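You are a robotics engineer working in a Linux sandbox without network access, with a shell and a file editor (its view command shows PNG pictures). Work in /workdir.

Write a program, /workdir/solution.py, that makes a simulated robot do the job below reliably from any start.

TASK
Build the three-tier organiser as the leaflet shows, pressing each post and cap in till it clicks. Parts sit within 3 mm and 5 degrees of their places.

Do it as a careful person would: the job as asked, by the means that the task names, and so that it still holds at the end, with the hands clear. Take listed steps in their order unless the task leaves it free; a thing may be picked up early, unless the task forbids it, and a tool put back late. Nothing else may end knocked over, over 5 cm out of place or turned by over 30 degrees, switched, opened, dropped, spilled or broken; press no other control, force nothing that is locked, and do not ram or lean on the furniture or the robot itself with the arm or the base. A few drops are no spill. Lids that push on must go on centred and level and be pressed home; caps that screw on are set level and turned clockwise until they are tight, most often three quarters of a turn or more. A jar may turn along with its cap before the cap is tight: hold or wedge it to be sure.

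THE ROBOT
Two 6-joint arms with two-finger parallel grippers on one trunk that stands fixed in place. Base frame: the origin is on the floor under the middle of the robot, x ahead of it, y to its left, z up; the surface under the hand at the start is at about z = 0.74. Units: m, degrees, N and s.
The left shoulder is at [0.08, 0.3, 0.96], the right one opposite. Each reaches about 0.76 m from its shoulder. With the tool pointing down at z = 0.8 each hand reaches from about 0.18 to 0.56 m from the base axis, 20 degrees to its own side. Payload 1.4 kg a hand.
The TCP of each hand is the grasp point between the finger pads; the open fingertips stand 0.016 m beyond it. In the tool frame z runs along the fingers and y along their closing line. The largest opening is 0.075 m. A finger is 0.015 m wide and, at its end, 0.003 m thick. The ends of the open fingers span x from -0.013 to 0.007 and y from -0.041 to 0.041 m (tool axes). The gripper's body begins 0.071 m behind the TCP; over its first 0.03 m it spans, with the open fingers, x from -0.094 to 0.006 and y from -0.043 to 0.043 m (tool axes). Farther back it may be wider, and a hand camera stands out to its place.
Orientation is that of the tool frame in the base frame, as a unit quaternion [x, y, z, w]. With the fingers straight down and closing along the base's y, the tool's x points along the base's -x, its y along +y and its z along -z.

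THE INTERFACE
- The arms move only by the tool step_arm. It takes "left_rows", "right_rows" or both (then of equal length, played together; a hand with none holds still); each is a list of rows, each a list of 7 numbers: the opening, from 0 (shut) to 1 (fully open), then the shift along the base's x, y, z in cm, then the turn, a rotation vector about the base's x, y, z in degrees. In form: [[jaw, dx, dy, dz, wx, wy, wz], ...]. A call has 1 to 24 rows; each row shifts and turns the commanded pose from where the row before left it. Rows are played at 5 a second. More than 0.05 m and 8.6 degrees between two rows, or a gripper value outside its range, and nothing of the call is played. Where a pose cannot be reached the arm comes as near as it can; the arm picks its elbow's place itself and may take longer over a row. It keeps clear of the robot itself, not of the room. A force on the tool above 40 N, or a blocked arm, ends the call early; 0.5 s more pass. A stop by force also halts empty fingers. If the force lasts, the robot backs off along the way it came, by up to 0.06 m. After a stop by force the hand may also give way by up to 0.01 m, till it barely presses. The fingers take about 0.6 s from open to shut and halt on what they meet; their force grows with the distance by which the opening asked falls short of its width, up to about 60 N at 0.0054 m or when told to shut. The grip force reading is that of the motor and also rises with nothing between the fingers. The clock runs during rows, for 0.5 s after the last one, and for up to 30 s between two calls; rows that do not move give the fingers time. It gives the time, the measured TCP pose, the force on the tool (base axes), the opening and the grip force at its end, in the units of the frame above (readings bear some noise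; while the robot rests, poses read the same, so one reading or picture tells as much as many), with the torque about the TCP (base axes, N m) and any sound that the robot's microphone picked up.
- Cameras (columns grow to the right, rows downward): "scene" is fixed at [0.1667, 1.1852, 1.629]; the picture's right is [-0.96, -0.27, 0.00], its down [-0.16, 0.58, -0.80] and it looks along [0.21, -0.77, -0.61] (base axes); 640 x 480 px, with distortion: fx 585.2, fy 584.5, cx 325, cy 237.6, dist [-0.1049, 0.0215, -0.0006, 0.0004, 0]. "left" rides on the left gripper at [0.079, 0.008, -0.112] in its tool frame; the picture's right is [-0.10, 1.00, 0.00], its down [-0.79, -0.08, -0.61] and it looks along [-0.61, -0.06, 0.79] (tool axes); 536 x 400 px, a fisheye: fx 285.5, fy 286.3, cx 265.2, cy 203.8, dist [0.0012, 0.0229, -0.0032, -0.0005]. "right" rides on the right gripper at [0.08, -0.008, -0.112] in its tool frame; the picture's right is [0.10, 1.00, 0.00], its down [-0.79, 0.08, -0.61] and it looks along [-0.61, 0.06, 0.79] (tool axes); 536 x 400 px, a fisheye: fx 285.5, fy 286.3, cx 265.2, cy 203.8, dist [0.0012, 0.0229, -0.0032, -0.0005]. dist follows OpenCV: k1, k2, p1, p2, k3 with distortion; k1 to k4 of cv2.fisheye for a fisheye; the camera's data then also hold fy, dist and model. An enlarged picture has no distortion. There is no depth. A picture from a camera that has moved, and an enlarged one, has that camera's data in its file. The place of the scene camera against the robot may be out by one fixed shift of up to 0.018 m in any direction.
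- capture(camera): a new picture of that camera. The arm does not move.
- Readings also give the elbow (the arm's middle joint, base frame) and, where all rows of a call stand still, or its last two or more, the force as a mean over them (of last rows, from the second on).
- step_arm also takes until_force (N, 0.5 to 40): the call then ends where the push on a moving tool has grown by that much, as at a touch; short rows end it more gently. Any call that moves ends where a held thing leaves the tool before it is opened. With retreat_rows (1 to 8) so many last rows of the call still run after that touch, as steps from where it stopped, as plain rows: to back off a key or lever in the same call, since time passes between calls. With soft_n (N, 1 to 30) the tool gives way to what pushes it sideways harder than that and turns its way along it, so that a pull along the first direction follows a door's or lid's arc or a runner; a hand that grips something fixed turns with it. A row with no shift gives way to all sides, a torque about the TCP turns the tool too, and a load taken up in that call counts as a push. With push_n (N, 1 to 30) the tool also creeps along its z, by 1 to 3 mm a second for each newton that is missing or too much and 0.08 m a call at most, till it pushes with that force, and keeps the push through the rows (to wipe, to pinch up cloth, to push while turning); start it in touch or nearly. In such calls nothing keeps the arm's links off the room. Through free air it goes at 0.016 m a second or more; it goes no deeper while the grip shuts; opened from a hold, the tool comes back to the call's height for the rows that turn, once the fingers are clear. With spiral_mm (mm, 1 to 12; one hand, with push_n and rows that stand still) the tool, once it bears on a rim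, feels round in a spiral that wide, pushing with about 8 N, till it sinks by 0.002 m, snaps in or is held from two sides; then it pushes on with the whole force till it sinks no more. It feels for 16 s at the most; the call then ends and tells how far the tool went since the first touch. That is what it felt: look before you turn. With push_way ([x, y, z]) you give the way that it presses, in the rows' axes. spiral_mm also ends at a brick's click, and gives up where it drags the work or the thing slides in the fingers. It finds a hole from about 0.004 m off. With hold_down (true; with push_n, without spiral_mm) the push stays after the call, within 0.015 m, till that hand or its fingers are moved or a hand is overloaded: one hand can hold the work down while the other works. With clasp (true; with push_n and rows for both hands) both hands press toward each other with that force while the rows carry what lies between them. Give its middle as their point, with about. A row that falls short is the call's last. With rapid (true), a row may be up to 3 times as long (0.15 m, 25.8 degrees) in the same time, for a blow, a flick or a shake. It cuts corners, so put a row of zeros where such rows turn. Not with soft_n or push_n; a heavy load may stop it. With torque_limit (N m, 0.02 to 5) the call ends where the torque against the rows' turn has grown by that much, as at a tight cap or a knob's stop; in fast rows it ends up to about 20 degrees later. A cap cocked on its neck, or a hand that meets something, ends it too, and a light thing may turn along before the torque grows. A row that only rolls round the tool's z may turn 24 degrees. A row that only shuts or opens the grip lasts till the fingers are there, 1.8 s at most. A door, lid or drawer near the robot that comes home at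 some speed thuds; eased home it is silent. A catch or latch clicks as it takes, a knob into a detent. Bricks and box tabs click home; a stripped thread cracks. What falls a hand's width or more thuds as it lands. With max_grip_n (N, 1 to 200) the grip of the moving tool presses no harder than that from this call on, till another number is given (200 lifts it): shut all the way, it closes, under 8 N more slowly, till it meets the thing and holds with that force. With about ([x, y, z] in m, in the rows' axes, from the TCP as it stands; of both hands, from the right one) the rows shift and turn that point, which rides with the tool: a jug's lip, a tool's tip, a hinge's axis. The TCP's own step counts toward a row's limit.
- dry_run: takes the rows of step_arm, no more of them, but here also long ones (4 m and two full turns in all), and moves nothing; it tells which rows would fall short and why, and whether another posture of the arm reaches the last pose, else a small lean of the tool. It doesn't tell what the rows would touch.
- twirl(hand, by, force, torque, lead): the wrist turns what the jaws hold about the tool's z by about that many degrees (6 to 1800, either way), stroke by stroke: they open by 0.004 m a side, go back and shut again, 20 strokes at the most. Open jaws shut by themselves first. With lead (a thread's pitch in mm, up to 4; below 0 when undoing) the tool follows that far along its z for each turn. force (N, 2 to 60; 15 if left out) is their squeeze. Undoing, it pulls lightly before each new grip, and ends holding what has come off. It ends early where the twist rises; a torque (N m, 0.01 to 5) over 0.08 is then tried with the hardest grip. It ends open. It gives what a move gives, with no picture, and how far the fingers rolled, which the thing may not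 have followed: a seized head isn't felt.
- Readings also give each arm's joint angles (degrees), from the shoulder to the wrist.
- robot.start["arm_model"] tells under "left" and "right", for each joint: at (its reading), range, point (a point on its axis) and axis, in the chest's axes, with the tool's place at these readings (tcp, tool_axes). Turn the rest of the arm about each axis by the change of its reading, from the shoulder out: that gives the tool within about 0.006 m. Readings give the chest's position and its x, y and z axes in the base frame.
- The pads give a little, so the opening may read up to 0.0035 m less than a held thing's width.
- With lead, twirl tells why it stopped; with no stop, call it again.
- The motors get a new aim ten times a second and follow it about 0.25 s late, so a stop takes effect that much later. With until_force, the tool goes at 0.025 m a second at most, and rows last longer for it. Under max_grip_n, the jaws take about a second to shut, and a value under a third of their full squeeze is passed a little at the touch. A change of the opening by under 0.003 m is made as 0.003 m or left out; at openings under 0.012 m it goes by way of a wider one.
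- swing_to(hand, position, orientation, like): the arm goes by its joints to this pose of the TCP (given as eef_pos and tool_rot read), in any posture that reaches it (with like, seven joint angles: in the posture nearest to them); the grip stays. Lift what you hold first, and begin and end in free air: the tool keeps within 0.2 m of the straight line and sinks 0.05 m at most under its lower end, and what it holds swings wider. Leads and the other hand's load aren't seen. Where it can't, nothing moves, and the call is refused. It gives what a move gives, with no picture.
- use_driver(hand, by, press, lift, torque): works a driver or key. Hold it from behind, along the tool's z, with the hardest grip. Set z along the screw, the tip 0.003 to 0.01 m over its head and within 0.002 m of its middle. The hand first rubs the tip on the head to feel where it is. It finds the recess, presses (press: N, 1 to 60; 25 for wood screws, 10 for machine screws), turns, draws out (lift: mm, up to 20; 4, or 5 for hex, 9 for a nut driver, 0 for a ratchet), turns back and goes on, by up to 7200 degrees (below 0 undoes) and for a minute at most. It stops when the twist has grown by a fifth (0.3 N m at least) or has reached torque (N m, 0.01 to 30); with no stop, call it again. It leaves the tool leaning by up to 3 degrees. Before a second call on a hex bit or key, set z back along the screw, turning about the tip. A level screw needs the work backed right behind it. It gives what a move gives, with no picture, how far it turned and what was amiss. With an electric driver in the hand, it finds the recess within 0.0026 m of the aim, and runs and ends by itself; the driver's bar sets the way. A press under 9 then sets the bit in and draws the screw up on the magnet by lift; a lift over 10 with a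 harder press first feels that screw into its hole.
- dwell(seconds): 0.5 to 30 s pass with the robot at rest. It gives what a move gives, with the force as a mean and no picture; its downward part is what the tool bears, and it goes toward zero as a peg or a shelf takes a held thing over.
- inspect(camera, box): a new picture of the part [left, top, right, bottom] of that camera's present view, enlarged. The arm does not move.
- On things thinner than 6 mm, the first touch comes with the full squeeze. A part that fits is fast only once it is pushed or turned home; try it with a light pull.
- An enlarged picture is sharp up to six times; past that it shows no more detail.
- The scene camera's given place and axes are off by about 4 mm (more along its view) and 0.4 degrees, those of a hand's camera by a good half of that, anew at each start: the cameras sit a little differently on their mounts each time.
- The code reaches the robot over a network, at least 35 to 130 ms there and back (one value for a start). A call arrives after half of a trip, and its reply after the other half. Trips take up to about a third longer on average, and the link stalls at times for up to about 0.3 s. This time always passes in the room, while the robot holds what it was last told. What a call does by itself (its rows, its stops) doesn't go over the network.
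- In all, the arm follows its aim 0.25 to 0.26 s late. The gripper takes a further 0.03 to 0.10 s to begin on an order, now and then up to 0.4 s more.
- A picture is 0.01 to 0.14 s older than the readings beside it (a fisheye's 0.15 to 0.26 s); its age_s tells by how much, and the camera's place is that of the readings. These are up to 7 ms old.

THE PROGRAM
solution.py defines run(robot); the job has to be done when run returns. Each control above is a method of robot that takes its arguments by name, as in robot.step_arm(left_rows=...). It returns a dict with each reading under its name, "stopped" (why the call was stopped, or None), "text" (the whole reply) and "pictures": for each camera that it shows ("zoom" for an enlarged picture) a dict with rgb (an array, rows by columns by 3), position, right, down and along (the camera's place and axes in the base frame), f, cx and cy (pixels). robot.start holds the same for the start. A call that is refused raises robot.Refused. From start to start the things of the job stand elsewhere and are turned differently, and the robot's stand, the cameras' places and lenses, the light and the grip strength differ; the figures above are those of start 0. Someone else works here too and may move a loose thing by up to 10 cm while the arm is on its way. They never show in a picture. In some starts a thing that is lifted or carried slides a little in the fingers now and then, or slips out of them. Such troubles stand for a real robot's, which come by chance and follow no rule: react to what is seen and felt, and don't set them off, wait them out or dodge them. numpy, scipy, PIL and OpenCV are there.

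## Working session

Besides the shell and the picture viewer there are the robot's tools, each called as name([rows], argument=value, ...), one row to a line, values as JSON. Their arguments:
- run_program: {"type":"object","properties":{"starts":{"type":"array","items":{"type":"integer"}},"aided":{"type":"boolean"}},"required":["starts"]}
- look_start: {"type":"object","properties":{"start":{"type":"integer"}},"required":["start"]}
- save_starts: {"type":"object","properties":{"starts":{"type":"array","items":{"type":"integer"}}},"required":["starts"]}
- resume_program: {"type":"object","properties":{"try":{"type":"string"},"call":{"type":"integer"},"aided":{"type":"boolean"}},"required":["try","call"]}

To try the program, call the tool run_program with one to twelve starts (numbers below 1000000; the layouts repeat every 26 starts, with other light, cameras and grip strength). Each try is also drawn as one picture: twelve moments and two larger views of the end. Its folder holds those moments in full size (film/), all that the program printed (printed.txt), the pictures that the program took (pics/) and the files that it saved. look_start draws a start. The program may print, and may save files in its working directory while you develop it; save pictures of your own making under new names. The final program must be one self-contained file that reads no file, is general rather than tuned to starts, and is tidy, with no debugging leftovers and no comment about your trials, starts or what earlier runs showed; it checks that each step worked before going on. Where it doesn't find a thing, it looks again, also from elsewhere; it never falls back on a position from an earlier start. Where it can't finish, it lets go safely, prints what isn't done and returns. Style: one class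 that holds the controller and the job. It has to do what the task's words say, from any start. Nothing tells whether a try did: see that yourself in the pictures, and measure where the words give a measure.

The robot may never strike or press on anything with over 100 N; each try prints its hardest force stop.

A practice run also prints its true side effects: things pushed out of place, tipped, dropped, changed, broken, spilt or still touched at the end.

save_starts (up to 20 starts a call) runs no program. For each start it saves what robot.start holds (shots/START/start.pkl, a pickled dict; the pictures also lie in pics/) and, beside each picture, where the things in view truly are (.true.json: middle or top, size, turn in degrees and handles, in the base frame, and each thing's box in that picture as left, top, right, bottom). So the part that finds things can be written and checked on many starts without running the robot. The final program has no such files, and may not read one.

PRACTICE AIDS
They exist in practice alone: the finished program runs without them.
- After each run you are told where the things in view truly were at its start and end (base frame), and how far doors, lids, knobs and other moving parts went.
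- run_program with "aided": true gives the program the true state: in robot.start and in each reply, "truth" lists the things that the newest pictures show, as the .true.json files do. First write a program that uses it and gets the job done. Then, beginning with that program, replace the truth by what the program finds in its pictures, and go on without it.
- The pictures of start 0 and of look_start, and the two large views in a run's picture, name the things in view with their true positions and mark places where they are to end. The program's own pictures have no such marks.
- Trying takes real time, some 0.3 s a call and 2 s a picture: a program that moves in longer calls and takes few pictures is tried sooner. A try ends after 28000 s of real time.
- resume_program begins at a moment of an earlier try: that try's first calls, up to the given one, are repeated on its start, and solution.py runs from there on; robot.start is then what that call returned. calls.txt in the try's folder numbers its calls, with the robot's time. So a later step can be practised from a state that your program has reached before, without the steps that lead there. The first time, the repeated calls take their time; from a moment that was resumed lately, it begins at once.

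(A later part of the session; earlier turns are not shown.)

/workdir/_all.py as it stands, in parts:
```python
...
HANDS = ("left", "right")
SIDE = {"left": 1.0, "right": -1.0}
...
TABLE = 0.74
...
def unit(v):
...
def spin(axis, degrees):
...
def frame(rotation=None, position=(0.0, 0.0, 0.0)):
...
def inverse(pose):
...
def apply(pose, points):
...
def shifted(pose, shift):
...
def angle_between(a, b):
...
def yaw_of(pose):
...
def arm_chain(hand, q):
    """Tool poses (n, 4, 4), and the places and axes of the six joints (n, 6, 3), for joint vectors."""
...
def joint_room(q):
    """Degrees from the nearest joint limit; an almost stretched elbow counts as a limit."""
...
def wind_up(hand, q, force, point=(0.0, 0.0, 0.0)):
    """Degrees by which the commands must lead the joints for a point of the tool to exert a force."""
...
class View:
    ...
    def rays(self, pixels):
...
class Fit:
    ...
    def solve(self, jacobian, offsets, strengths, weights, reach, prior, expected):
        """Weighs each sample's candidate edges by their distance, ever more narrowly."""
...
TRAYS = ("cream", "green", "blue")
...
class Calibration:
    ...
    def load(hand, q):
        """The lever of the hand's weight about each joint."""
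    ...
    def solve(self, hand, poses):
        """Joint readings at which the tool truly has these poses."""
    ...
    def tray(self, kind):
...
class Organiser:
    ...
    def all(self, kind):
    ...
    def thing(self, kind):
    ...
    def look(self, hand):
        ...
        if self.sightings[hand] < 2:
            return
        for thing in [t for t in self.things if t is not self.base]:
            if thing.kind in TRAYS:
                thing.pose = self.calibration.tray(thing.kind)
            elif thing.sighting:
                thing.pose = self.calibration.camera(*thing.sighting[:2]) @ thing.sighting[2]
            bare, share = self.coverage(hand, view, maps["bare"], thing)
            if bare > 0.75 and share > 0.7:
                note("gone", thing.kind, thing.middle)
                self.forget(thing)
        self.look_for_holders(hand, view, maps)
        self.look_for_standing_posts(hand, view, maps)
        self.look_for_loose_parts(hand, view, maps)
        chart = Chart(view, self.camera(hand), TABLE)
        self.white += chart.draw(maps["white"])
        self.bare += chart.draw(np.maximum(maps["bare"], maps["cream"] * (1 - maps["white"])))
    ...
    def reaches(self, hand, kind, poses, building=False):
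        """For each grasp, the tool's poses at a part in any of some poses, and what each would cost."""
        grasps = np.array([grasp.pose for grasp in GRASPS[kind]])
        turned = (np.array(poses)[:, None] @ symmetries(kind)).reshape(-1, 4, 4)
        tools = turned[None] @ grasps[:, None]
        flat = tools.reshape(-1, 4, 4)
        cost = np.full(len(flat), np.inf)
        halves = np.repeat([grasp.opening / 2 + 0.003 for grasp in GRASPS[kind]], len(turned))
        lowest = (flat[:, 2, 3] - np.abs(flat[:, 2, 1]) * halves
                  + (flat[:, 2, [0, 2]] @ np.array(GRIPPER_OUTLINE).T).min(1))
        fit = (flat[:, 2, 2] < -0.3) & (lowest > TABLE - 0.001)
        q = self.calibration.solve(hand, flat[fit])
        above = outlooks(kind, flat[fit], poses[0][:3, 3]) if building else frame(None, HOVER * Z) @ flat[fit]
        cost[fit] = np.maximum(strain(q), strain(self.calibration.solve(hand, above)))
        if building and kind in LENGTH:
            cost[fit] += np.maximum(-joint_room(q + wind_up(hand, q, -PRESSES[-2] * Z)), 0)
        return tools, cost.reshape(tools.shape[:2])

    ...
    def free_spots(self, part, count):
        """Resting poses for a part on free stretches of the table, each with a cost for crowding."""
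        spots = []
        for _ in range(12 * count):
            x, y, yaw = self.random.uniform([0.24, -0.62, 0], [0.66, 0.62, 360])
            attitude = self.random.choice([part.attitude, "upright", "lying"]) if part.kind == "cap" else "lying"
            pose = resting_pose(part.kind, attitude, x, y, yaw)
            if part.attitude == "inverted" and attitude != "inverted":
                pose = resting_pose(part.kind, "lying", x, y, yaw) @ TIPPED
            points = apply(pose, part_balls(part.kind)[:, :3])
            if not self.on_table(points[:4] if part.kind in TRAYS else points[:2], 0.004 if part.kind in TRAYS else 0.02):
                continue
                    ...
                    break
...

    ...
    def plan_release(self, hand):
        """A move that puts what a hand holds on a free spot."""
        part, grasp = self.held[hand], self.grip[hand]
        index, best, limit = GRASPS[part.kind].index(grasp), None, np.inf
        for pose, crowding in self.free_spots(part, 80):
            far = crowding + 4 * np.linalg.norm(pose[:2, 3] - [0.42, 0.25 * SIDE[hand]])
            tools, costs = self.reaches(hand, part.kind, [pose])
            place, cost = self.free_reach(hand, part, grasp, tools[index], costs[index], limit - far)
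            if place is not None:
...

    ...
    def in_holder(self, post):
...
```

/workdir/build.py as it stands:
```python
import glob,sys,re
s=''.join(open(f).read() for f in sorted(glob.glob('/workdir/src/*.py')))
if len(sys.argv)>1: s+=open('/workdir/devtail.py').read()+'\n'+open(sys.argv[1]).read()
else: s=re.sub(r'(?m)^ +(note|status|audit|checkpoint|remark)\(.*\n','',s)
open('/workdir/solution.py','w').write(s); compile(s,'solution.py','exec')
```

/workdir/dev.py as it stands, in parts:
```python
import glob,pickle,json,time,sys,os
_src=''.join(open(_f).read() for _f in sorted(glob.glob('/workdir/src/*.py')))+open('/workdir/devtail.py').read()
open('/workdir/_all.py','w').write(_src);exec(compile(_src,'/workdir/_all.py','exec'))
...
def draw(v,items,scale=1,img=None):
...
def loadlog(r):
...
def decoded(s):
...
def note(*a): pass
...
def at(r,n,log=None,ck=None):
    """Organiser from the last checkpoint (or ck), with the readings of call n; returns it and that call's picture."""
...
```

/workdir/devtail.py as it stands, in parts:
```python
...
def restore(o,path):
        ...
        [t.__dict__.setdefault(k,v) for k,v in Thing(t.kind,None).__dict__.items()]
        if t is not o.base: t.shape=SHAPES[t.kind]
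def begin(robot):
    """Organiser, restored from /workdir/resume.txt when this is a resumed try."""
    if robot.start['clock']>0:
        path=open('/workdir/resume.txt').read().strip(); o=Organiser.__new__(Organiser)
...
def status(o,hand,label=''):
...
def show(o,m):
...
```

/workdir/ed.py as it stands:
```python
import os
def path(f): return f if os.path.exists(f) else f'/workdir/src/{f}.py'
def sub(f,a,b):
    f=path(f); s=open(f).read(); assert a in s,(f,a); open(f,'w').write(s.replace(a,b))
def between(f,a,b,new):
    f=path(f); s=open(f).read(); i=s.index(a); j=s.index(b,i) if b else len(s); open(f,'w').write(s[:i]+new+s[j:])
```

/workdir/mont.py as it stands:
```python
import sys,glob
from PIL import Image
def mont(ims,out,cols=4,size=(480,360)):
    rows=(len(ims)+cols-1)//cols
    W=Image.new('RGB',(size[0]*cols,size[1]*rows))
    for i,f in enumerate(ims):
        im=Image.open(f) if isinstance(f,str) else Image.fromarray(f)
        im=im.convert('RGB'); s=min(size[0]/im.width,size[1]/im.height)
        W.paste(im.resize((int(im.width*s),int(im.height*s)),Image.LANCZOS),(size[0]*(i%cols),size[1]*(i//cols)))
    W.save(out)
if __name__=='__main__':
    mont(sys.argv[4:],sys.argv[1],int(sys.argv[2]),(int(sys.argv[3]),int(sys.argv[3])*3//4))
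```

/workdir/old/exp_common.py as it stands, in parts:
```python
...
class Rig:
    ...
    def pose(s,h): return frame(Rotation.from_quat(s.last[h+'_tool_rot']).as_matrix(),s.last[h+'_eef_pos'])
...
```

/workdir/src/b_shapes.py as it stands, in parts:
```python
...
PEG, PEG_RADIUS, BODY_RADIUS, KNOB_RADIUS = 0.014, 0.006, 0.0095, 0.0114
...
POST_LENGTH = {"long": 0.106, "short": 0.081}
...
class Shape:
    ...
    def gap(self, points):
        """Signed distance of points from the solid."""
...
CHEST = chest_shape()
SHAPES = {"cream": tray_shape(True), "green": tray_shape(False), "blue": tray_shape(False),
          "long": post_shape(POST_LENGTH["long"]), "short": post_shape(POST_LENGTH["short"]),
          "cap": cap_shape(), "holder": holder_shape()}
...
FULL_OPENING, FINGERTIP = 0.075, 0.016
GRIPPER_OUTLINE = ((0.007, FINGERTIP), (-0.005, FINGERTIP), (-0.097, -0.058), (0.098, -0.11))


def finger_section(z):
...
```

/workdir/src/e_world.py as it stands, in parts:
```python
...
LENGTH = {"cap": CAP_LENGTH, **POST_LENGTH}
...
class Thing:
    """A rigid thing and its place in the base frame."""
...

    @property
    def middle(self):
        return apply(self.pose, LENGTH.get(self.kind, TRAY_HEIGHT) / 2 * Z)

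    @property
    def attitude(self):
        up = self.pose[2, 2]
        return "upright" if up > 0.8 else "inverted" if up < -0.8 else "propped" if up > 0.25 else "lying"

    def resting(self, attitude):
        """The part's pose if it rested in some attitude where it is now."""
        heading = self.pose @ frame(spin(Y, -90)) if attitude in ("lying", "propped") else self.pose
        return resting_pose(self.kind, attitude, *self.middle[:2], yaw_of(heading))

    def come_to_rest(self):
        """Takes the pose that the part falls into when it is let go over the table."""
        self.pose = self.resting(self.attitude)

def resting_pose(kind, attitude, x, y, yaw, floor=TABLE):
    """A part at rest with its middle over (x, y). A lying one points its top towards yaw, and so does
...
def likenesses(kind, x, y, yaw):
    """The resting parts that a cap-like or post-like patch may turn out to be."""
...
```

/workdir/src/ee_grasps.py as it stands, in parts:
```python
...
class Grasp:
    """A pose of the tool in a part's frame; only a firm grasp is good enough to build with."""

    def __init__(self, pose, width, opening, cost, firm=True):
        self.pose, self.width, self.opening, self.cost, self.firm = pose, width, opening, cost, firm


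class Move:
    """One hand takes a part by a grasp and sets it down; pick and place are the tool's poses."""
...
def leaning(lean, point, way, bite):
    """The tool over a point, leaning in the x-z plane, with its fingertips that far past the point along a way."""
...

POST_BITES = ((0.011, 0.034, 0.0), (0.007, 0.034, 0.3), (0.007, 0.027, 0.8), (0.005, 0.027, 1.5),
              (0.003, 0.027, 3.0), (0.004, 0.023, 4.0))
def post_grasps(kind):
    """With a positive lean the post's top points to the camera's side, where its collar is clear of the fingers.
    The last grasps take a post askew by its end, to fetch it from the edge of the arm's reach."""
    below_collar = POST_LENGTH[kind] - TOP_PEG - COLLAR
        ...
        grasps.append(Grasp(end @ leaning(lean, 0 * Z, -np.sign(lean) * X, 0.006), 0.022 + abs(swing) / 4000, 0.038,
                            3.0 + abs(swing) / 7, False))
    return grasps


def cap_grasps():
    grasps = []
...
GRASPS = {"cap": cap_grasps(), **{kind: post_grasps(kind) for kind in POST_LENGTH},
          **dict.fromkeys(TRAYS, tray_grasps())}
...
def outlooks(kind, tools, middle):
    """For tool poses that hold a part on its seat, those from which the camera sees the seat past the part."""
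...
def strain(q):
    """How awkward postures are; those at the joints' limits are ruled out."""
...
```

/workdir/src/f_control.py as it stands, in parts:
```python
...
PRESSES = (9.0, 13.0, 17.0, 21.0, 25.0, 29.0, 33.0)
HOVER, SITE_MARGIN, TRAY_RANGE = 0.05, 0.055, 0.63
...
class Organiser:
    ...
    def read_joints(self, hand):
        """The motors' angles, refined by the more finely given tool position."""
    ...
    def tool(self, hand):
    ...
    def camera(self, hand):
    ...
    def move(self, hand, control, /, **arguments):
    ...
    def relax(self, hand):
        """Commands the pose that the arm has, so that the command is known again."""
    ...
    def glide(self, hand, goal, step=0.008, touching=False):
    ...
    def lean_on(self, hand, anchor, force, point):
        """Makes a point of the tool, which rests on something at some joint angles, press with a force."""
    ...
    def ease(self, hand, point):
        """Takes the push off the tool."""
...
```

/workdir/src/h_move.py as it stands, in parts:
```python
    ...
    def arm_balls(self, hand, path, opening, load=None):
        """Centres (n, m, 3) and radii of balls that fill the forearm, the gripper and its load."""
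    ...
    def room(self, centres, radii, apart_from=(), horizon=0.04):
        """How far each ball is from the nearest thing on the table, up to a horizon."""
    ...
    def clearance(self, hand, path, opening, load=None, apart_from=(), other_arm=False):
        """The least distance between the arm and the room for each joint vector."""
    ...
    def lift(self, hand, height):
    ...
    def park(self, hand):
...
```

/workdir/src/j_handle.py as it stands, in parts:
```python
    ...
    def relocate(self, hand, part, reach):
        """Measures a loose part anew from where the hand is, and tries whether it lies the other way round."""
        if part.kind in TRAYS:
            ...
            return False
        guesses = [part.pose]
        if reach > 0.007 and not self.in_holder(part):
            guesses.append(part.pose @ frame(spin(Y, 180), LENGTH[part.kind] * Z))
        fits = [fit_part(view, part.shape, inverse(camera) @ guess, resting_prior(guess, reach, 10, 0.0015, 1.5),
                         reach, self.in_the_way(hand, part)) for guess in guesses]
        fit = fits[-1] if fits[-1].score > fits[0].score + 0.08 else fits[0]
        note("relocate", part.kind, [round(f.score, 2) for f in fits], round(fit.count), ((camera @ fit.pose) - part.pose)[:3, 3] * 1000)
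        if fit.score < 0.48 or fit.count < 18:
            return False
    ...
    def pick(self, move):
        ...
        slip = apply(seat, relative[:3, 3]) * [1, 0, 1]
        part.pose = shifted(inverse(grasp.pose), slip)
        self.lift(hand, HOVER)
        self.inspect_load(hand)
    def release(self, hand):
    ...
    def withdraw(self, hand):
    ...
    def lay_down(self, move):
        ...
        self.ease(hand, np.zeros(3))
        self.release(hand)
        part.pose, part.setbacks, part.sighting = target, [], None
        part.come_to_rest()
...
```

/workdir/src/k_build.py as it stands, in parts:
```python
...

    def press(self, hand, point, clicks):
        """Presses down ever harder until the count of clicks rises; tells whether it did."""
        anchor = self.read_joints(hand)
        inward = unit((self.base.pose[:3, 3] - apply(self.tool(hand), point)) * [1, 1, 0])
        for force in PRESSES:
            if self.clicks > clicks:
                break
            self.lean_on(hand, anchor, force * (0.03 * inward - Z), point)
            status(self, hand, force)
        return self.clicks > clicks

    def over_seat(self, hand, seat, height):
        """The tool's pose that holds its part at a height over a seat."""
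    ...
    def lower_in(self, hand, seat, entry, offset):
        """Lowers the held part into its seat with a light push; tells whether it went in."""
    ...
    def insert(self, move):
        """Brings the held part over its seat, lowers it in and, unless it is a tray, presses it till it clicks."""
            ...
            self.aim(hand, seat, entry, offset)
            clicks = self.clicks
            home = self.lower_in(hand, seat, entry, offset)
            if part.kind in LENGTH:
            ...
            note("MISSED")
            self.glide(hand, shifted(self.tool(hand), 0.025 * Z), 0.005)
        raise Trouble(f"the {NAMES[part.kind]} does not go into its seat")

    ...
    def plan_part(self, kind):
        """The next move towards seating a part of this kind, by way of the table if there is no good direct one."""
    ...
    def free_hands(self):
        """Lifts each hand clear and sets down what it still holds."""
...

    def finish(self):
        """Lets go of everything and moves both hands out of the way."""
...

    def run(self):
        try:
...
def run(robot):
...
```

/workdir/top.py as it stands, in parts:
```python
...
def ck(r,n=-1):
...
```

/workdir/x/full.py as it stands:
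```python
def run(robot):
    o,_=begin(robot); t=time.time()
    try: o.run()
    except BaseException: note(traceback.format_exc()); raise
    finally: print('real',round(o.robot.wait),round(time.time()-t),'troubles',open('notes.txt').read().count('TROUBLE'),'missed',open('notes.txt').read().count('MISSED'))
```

```bash
cd /workdir && python3 - <<'E'
from ed import *
sub('j_handle','''        guesses = [part.pose]
        if reach > 0.007 and not self.in_holder(part):
            guesses.append(part.pose @ frame(spin(Y, 180), LENGTH[part.kind] * Z))
''','''        guesses = [part.pose] + (part.other_poses() if reach > 0.007 and not self.in_holder(part) else [])
''')
sub('j_handle','''        fit = fits[-1] if fits[-1].score > fits[0].score + 0.08 else fits[0]
        note("relocate", part.kind, [round(f.score, 2) for f in fits], round(fit.count), ((camera @ fit.pose) - part.pose)[:3, 3] * 1000)
''','''        fit = max(fits, key=lambda f: f.score + 0.08 * (f is fits[0]))
        note("relocate", part.kind, part.attitude, round(fits[0].score, 2), fits.index(fit), round(fit.score, 2), round(fit.count), ((camera @ fit.pose) - part.pose)[:3, 3] * 1000)
''')
sub('j_handle','and tries whether it lies the other way round','and tries whether it rests in another way')
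between('e_world','    def resting(self','def resting_pose','''    @property
    def heading(self):
        return yaw_of(self.pose if self.attitude in ("upright", "inverted") else self.pose @ frame(spin(Y, -90)))

    def come_to_rest(self):
        """Takes the pose that the part falls into when it is let go over the table."""
        self.pose = resting_pose(self.kind, self.attitude, *self.middle[:2], self.heading)

    def other_poses(self):
        """Poses of a post or cap that could be mistaken for its present one."""
        if self.kind == "cap":
            return [cap.pose for cap in likenesses("cap", *self.middle[:2], self.heading)]
        return [self.pose @ frame(spin(Y, 180), LENGTH[self.kind] * Z)]


''')
sub('i_plan','''[part.attitude, "upright", "lying"]''','''[part.attitude, "upright", "lying", "propped"]''')
E
cat > t34.py <<'E'
from dev import *
import dev
dev.note=print
ims=[]
for r,n,xy,yaw in (('26:51',626,None,0),('26:51',752,None,0),('26:51',759,None,0),('26:31',638,None,0),('26:31',663,None,0),('26:31',607,None,0),('26:51',534,None,0)):
    log=loadlog(r); o,v=at(r,n,log); hand=log[n][1]['camera']
    cam=o.camera(hand); ray=cam[:3,:3]@v.rays(np.array([[v.width/2,v.height/2]]))[0]; p=cam[:3,3]+ray*(TABLE+0.012-cam[2,3])/ray[2]
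    o.things=[t for t in o.things if t.kind!='cap']; part=Thing('cap',resting_pose('cap','lying',p[0],p[1],10)); t=time.time()
    o.close_look=lambda *a:v
    print(r,n,o.relocate(hand,part,0.014),part.attitude,part.middle*1000,round(angle_between(part.pose[:3,2],Z),1),round(time.time()-t,1))
    ims.append(draw(v,[(part.shape,inverse(cam)@part.pose)]))
mont(ims,'pics/a.png',4,(400,400))
E
python3 t34.py
```

```text
relocate cap lying 0.25 16 0.77 61 [26.44 19.38 -6.87]
26:51 626 True propped [ 454.87 -375.84  751.2 ] 60.4 1.6
relocate cap lying 0.33 16 0.72 41 [23.43 22.9  -5.53]
26:51 752 True propped [ 453.63 -375.42  752.44] 60.9 1.4
relocate cap lying 0.34 16 0.74 42 [24.54 21.11 -5.63]
26:51 759 True propped [ 453.61 -375.32  752.32] 61.0 1.4
relocate cap lying 0.38 17 0.75 60 [ 9.02 24.14 -7.58]
26:31 638 True propped [545.17  39.99 750.44] 60.6 1.4
relocate cap lying 0.4 17 0.77 62 [15.8  13.43 -7.83]
26:31 663 True propped [547.01  45.05 750.18] 60.7 1.3
relocate cap lying 0.14 0 0.14 13 [15.72 16.6   0.62]
26:31 607 False lying [ 370.94 -125.56  751.4 ] 90.0 1.3
relocate cap lying 0.17 6 0.3 25 [ 6.8   1.61 -0.7 ]
26:51 534 False lying [ 513.34 -356.87  751.4 ] 90.0 1.3
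```

```bash
cd /workdir && python3 - <<'E'
from top import *
for r,n in (('26:31',603),('26:51',531)):
    s=int(r[3:])%26
    T={tuple(t['centre']):t for c in ('scene','left','right') for t in json.load(open(f'shots/{s}/pics/000_{c}.true.json'))['things'] if t['name']=='post cap'}
    print([(c,t['tilt']) for c,t in T.items()])
    for k in (0,n):
        o=ck(r,k); print([(t.middle.round(3).tolist(),t.attitude) for t in o.all('cap')])
E
python3 - <<'E'
import sys; sys.path.insert(0,'/workdir')
from dev import *
ims=[]
for r,n in (('26:31',607),('26:51',534)):
    ims.append(np.ascontiguousarray(list(decoded(loadlog(r)[n][2])['pictures'].values())[0]['rgb']))
mont(ims,'/workdir/pics/a.png',2,(400,400))
E
```

```text
[((0.432, 0.527, 0.753), 180), ((0.463, 0.414, 0.753), 0), ((0.475, -0.149, 0.753), 0), ((0.38, -0.127, 0.753), 0)]
[([0.473, -0.148, 0.755], 'upright'), ([0.377, -0.125, 0.754], 'upright'), ([0.459, 0.411, 0.754], 'upright'), ([0.429, 0.523, 0.755], 'inverted')]
[([0.377, -0.125, 0.754], 'upright'), ([0.429, 0.523, 0.755], 'inverted')]
[((0.33, 0.33, 0.753), 0), ((0.482, 0.029, 0.753), 0), ((0.527, -0.164, 0.753), 180), ((0.477, -0.222, 0.753), 180)]
[([0.467, -0.221, 0.754], 'inverted'), ([0.516, -0.164, 0.754], 'inverted'), ([0.471, 0.029, 0.754], 'upright'), ([0.319, 0.326, 0.754], 'upright')]
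[([0.469, -0.22, 0.756], 'inverted'), ([0.518, -0.163, 0.756], 'inverted'), ([0.319, 0.329, 0.755], 'upright'), ([0.515, -0.356, 0.754], 'upright')]
```

View /workdir/pics/a.png

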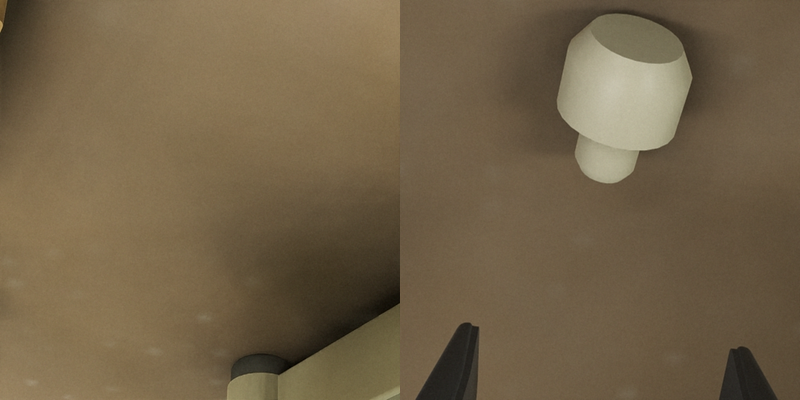

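```bash
cd /workdir && grep -n -B3 -A12 "left the tool" runs/026_start51/notes.txt | cut -c1-220 | head -60; grep -n -E "^(move|\[ck)" runs/026_start51/notes.txt | cut -c1-120| head -36
```

```text
231-settled [-0.27  0.14  1.29]
232-width 0.0023 50.2
233-load blue 0.68 411 [ 0.89 -0.3   1.27] [ 0.02 -0.    0.07]
234:REMARK 492 stopped in row 6 (right hand): the held thing left the tool; the commanded pose is now the measured one
235:TROUBLE the right arm stopped: stopped in row 6 (right hand): the held thing left the tool; the commanded pose is now the measured one
236-[ck 493 t=782] blue
237-search ['blue'] right [-21.3   20.81  88.75  69.65  79.93  97.86]
238-sight blue 0.75 582 [-4.52  1.85  1.58]
239-move BUILD blue right cost 0.7 beta -24 pick [-21.  49.  84.  22. 102.  24.] place [ 32.  37.  56.  70.  71. -53.]
240-sight blue 0.77 458 [ 0.36  0.37 -0.58]
241-sight blue 0.77 476 [0.56 0.59 0.03]
242-settled [-0.46  0.24  0.14]
243-width 0.0026 50.0
244-load blue 0.67 403 [-0.05 -0.22  0.63] [ 0.05 -0.14  0.06]
245-load blue 0.65 391 [2.1  0.01 2.91] [ 0.44  0.38 -0.1 ]
246-sight cream 0.65 244 [-4.18  1.49  0.11]
247-load blue 0.65 394 [-0.03 -0.07 -0.04] [ 0.02 -0.02 -0.01]
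43:[ck 65 t=108] long
45:move shift short right cost 2.6 beta 54 pick [ 37.  35. 113.  12.  60. -59.] place [  1.  34. 119. -10.  91.   0.]
53:[ck 87 t=148] long
54:move shift short right cost 2.3 beta 54 pick [ 33.  30. 127. -12. 100.  14.] place [ -2.  57.  74.  15.  76. -23.]
62:[ck 108 t=180] long
63:move shift cap right cost 1.3 beta -24 pick [39. 53. 75. 25. 89. -4.] place [-7. 41. 99. 14. 91. -0.]
71:[ck 129 t=216] long
72:move shift cream right cost 0.6 beta -12 pick [ 25.  66.  48.  58.  81. -61.] place [ 47.  34. 107.  27.  83. -42.]
80:[ck 152 t=250] long
81:move BUILD long left cost 0.9 beta 48 pick [-17.  50.  92.  63.  49.  51.] place [ 65.  51.  84.  71. 131. -54.]
96:[ck 187 t=329] long
97:move BUILD long right cost 1.0 beta -52 pick [ 46.  45. 102. -21.  78.  -9.] place [ 26.  22. 140. -37.  90.   1.]
112:[ck 222 t=385] long
113:move BUILD long right cost 1.0 beta -52 pick [ 51.  50.  91. -16.  81.  -5.] place [ 44.  37. 113. -25.  90.   1.]
127:[ck 253 t=427] long
128:move BUILD long left cost 1.1 beta 48 pick [-8. 53. 85. 66. 48. 49.] place [39. 63. 59. 64. 42. 76.]
143:[ck 288 t=480] green
144:move BUILD green left cost 0.6 beta -24 pick [11. 57. 69. 29. 94.  4.] place [ 38.  46.  61.  56.  71. -53.]
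156:[ck 319 t=521] short
157:move BUILD short right cost 1.9 beta 48 pick [ -3.  55.  82.   3.  73. -22.] place [  7.  26. 104.  69.  47.  64.]
172:[ck 353 t=572] short
173:move BUILD short right cost 2.2 beta 54 pick [ -45.   53.   79.   55.   59. -107.] place [ 3. 36. 91. 59. 38. 81.]
188:[ck 388 t=620] short
189:move BUILD short right cost 2.3 beta 48 pick [  2.  34. 125. -23.  92.   1.] place [32. 40. 80. 62. 43. 85.]
203:[ck 423 t=670] short
204:move shift short right cost 4.1 beta 68 pick [ 15.  14. 147.  -3.  85. -16.] place [  2.  61.  62.  35.  85. -17.]
212:[ck 445 t=716] short
213:move BUILD short right cost 1.4 beta 48 pick [ -0.  48.  95.  -5.  78. -15.] place [ 26.  46.  70.  52.  43. 104.]
227:[ck 478 t=761] blue
228:move BUILD blue right cost 0.8 beta -24 pick [-21.  60.  64.  39. 111.  51.] place [ 32.  38.  55.  71.  71. -53.]
236:[ck 493 t=782] blue
239:move BUILD blue right cost 0.7 beta -24 pick [-21.  49.  84.  22. 102.  24.] place [ 32.  37.  56.  70.  71. -53.]
251:[ck 531 t=833] cap
252:move BUILD cap right cost 1.1 beta -12 pick [-7. 49. 81. 34. 91. -0.] place [35.  8. 91. 66. 91.  1.]
255:[ck 534 t=841] cap
258:move BUILD cap left cost 1.1 beta -12 pick [ -6.  17. 138.  12.  91.  -1.] place [42. 18. 80. 69. 89. -8.]
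```

```bash
cd /workdir && python3 - <<'E'
from ed import *
between('i_plan','''        above = outlooks(kind''','''        return tools, cost.reshape''','''        above = [frame(None, (0.035 if building else HOVER) * Z) @ flat[fit]]
        above += [outlooks(kind, flat[fit], poses[0][:3, 3])] if building else []
        cost[fit] = np.max([strain(q)] + [strain(self.calibration.solve(hand, poses)) for poses in above], 0)
        if building and kind in LENGTH:
            cost[fit] += pressing_cost(hand, q)
''')
open('src/ee_grasps.py','a').write('''

def pressing_cost(hand, q):
    """How far the commands that press a part home from some postures would lead out of the arm's range."""
    pressed = q + wind_up(hand, q, -FIRM_PRESS * Z)
    poses = arm_chain(hand, pressed)[0]
    gaps = [CHEST.gap(poses[:, :3, :3] @ ball[:3] + poses[:, :3, 3]) - ball[3] for ball in BULGES]
    return np.maximum(-joint_room(pressed), 0) + (np.minimum(np.min(gaps, 0), 0) / 0.008) ** 2
''')
sub('ee_grasps','''POST_BITES = (''','''FIRM_PRESS = 27.0
POST_BITES = (''')
sub('b_shapes','''GRIPPER_OUTLINE = ((0.007, FINGERTIP), (-0.005, FINGERTIP), (-0.097, -0.058), (0.098, -0.11))
''','''GRIPPER_OUTLINE = ((0.007, FINGERTIP), (-0.005, FINGERTIP), (-0.097, -0.058), (0.098, -0.11))
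BULGES = np.array([[0.087, 0, -0.12, 0.024], [-0.044, 0, -0.168, 0.045], [-0.06, 0, -0.08, 0.045], [0, 0, 0, 0.02]])
''')
# peg grasps
sub('ee_grasps','''    """A pose of the tool in a part's frame; only a firm grasp is good enough to build with."""

    def __init__(self, pose, width, opening, cost, firm=True):
        self.pose, self.width, self.opening, self.cost, self.firm = pose, width, opening, cost, firm
''','''    """A pose of the tool in a part's frame; only a firm grasp is good enough to build with.
    The tool may stand off to one side, so that the closing fingers draw the part that far towards it."""

    def __init__(self, pose, width, opening, cost, firm=True, draw=0.0):
        self.pose, self.draw = pose @ frame(None, draw * Y), draw
        self.width, self.opening, self.cost, self.firm = width, opening, cost, firm
''')
sub('ee_grasps','''    The last grasps take a post askew by its end, to fetch it from the edge of the arm's reach."""''','''    Further grasps take a post askew by its end, to fetch it from the edge of the arm's reach, or by a peg,
    to draw it away from something that it lies against."""''')
sub('ee_grasps','''                            3.0 + abs(swing) / 7, False))
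''','''                            3.0 + abs(swing) / 7, False))
    for lean, draw in itertools.product((90, 105, 120, -60, -75, -90), (-0.004, 0.004)):
        peg = (0.005 if lean > 0 else POST_LENGTH[kind] - 0.004) * Z
        grasps.append(Grasp(leaning(lean, peg, -np.sign(lean) * X, 0.004), 2 * PEG_RADIUS, 0.021, 4.0, False, draw))
''')
sub('j_handle','''        part.pose = shifted(inverse(grasp.pose), slip)
''','''        part.pose = shifted(inverse(grasp.pose), slip + grasp.draw * Y)
''')
between('k_build','    def press(self','    def over_seat','''    def press(self, hand, point, clicks):
        """Presses down ever harder until the count of clicks rises."""
        anchor = self.read_joints(hand)
        inward = unit((self.base.pose[:3, 3] - apply(self.tool(hand), point)) * [1, 1, 0])
        for force in PRESSES:
            if self.clicks == clicks:
                self.lean_on(hand, anchor, force * (0.03 * inward - Z), point)
                status(self, hand, force)

''')
between('k_build','''            clicks = self.clicks
''','''                self.release(hand)
                self.record''','''            clicks, home = self.clicks, False
            with contextlib.suppress(Trouble):
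                home = self.lower_in(hand, seat, entry, offset)
                if home and part.kind in LENGTH:
                    self.press(hand, part.pose[:3, 3], clicks)
                self.ease(hand, part.pose[:3, 3])
            if self.clicks > clicks if part.kind in LENGTH else home:
''')
sub('k_build','''            self.glide(hand, shifted(self.tool(hand), 0.025 * Z), 0.005)
''','''            self.lift(hand, 0.025)
''')
sub('i_plan','''        for pose, crowding in self.free_spots(part, 80):
            far = crowding + 4 * np.linalg.norm(pose[:2, 3] - [0.42, 0.25 * SIDE[hand]])
            tools, costs = self.reaches(hand, part.kind, [pose])
''','''        spots = self.free_spots(part, 80) + ([(self.calibration.tray(part.kind), 0.0)] if part.kind in TRAYS else [])
        for pose, crowding in spots:
            far = crowding + 4 * np.linalg.norm(pose[:2, 3] - [0.42, 0.25 * SIDE[hand]])
            tools, costs = self.reaches(hand, part.kind, [shifted(pose, 0.003 * Z)])
''')
sub('i_plan','"""A move that puts what a hand holds on a free spot."""','"""A move that puts what a hand holds on a free spot, or a tray back where it stood."""')
sub('g_see','''            if bare > 0.75 and share > 0.7:''','''            if bare > 0.75 and share > 0.7 and thing.kind != "holder":''')
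between('k_build','    def finish(self','    def run(self','''    def let_go(self, hand):
        """Lowers what a hand holds until it rests on something, and leaves it there."""
        self.move(hand, "step_arm", until_force=8, **{hand + "_rows": [[0, 0, 0, -1.5, 0, 0, 0]] * 24})
        self.relax(hand)
        self.release(hand)
        self.withdraw(hand)

    def finish(self):
        """Puts down what the hands hold and moves them out of the way."""
        for attempt in range(5):
            with contextlib.suppress(Trouble):
                for hand in HANDS:
                    if attempt > 2 and self.held[hand]:
                        self.let_go(hand)
                self.free_hands()
                for hand in HANDS:
                    self.park(hand)
                return

''')
E
sed -i 's/self.draw = pose/self.draw = pose/' src/ee_grasps.py
python3 - <<'E'
s=open('/workdir/devtail.py').read()
s=s.replace("        if t is not o.base: t.shape=SHAPES[t.kind]\n","""        if t is not o.base: t.shape=SHAPES[t.kind]
    for h in HANDS:
        if o.held[h]: o.grip[h]=min(GRASPS[o.held[h].kind],key=lambda g:np.abs(g.pose-o.grip[h].pose).max()+abs(g.opening-o.grip[h].opening))
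""")
open('/workdir/devtail.py','w').write(s)
E
cat > t35.py <<'E'
from top import *
import dev
o=ck('26:43',214); print(show(o,(lambda m:m and Move(m.hand,m.part,m.grasp,m.place,m.place,m.cost))(o.plan_release('right'))))
o=ck('26:47',346); print(show(o,(lambda m:m and Move(m.hand,m.part,m.grasp,m.place,m.place,m.cost))(o.plan_release('left'))))
o=ck('26:43',169); o.site=o.base.pose; print(show(o,o.plan_part('long')))
print(pressing_cost('right',np.array([[56,22.5,140.2,-36.9,89.4,2.7],[26,22,140,-37,90,1],[34,19,144,-32,114,27]])))
o=ck('26:47',312); print(show(o,o.plan_part('green')))
for n in (440,):
    o=ck('26:36',n); o2=ck('26:36',408); o.things+= [t for t in o2.all('short') if t.middle[1]<-0.3 and t.middle[0]<0.35]; o.slack=0
    for s in range(3):
        t=time.time(); ts=o.all('short')
        try: m=o.plan_part('short'); print(o.slack,show(o,m),m.grasp.draw,time.time()-t); break
        except Trouble as e: print(e); o.things+=ts
E
python3 t35.py
```

```text
none
shift green left cost 0.4 beta -24 pick [  4.  66.  50.  48. 109.  57.] place [  4.  66.  50.  48. 109.  57.]
BUILD long right cost 1.0 beta 48 pick [ 69.  58.  72.  44. 136. -93.] place [ 61.  42. 102.  66. 127. -44.]
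[71.56  6.38 42.57]
shift green left cost 1.4 beta -24 pick [  5.  66.  52.  39.  77. -28.] place [  6.  57.  69.  34.  73. -40.]
there is no way to take a short post
there is no way to take a short post
0.002 shift short right cost 10.3 beta -90 pick [-34.  22. 139.   6.  77.  35.] place [ 36.  56.  79.  17.  87. -96.] -0.004 74.94469785690308
```

```bash
cd /workdir && cat > t36.py <<'E'
from top import *
o=ck('26:43',214); hand='right'; part,grasp=o.held[hand],o.grip[hand]; i=GRASPS['long'].index(grasp)
print(grasp.pose.round(3),grasp.opening)
pose=o.free_spots(part,5)[0][0]
for dz in (0.003,0.006,0.01):
    tools,costs=o.reaches(hand,'long',[shifted(pose,dz*Z)]); flat=tools[i]
    lowest=(flat[:, 2, 3] - np.abs(flat[:, 2, 1]) * 0.02+ (flat[:, 2, [0, 2]] @ np.array(GRIPPER_OUTLINE).T).min(1)); print(dz,(lowest.max()-TABLE)*1000,flat[lowest.argmax(),2,2],np.isfinite(costs[i]).sum())
n=0
for pose,_ in o.free_spots(part,80):
    tools,costs=o.reaches(hand,'long',[shifted(pose,0.003*Z)])
    if np.isfinite(costs[i]).any():
        k=costs[i].argmin(); path = o.calibration.solve(hand, np.array([shifted(tools[i][k], h * Z) for h in (0, 0.02, 0.045)]))
        print(costs[i].min().round(1), o.clearance(hand, path, grasp.opening, None, o.things)*1000)
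o=ck('26:36',408); p=[t for t in o.all('short') if t.middle[1]<-0.3 and t.middle[0]<0.35][0]
tools,costs=o.reaches('right','short',[p.pose])
for g,T,C in list(zip(GRASPS['short'],tools,costs))[-12:]:
    best=(-1,)
    for t,c in zip(T,C):
        if np.isfinite(c):
            path = o.calibration.solve(hand, np.array([shifted(t, h * Z) for h in (0, 0.02, 0.045)]))
            centres, radii = o.arm_balls(hand, path, g.opening); centres, radii = centres.reshape(-1, 3), np.tile(radii, 3)
            shut, sizes = o.arm_balls(hand, path[:1], 0.0)
            own = p.shape.gap(apply(g.pose @ inverse(t), centres)) - radii
            gs=np.array([o.room(centres, radii, (p,), 0.01).min(), o.room(shut[0], sizes, (p,), 0.01).min(),own.min() + 0.003, o.clearance(hand, path, g.opening, None, o.things).min() + 0.002])
            if gs.min()>best[0]: best=(gs.min(),(gs*1000).round(1),round(c,1),round(np.degrees(np.arcsin(t[2,1]))))
    print(g.draw,best[1:])
E
python3 t36.py
```

```text
[[-0.62  0.    0.79 -0.01]
 [ 0.    1.    0.    0.  ]
 [-0.79  0.   -0.62  0.04]
 [ 0.    0.    0.    1.  ]] 0.034
0.003 1.8657330949032325 -0.7986355100472928 0
0.006 4.865733094903235 -0.7986355100472928 1
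0.01 8.865733094903238 -0.7986355100472928 3
0.5 [-1.06 18.95 40.  ]
0.5 [-1.07 18.94 40.  ]
1.3 [-1.08 18.92 40.  ]
0.3 [-1.05 18.95 40.  ]
0.5 [-1.06 18.94 40.  ]
0.4 [-1.05 18.95 40.  ]
0.4 [-1.05 18.96 40.  ]
2.0 [-1.09 18.92 40.  ]
-0.004 (array([-7.7,  2.6,  3.5, -5.8]), np.float64(2.1), -9)
0.004 (array([-2. ,  8.1,  3.4,  5.3]), np.float64(0.5), 0)
-0.004 (array([-9.1, -0.4,  3.1,  5.3]), np.float64(0.6), 0)
0.004 (array([-2.4,  7. ,  3. ,  5.3]), np.float64(0.9), 0)
-0.004 (array([-8.6, -1.7,  3.2,  4. ]), np.float64(2.0), -9)
0.004 (array([-6.4,  1.5,  3.1,  5.2]), np.float64(0.7), 0)
-0.004 (array([-2.9,  1.1,  3.1,  1.8]), np.float64(0.2), 18)
0.004 (array([-2.6,  2. ,  3.1, -2.1]), np.float64(0.5), 45)
-0.004 (array([-1. ,  9. ,  3.1,  1.9]), np.float64(0.1), 18)
0.004 (array([-0.6,  2.5,  3.1, -1.3]), np.float64(0.6), 54)
-0.004 (array([-1. ,  9.3,  3.4,  1.6]), np.float64(0.1), 18)
0.004 (array([-2.8,  2.1,  3.4,  1.5]), np.float64(1.2), 45)
```

```bash
cd /workdir && sed -i 's/\[shifted(pose, 0.003 \* Z)\])/[shifted(pose, 0.005 * Z)])/' src/i_plan.py && python3 - <<'E'
from top import *
o=ck('26:43',214); print(show(o,(lambda m:m and Move(m.hand,m.part,m.grasp,m.place,m.place,m.cost))(o.plan_release('right'))))
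E
python3 build.py x/full.py
```

```text
shift long right cost 1.4 beta -52 pick [-18.  58.  84.  48.  54.  71.] place [-18.  58.  84.  48.  54.  71.]
```

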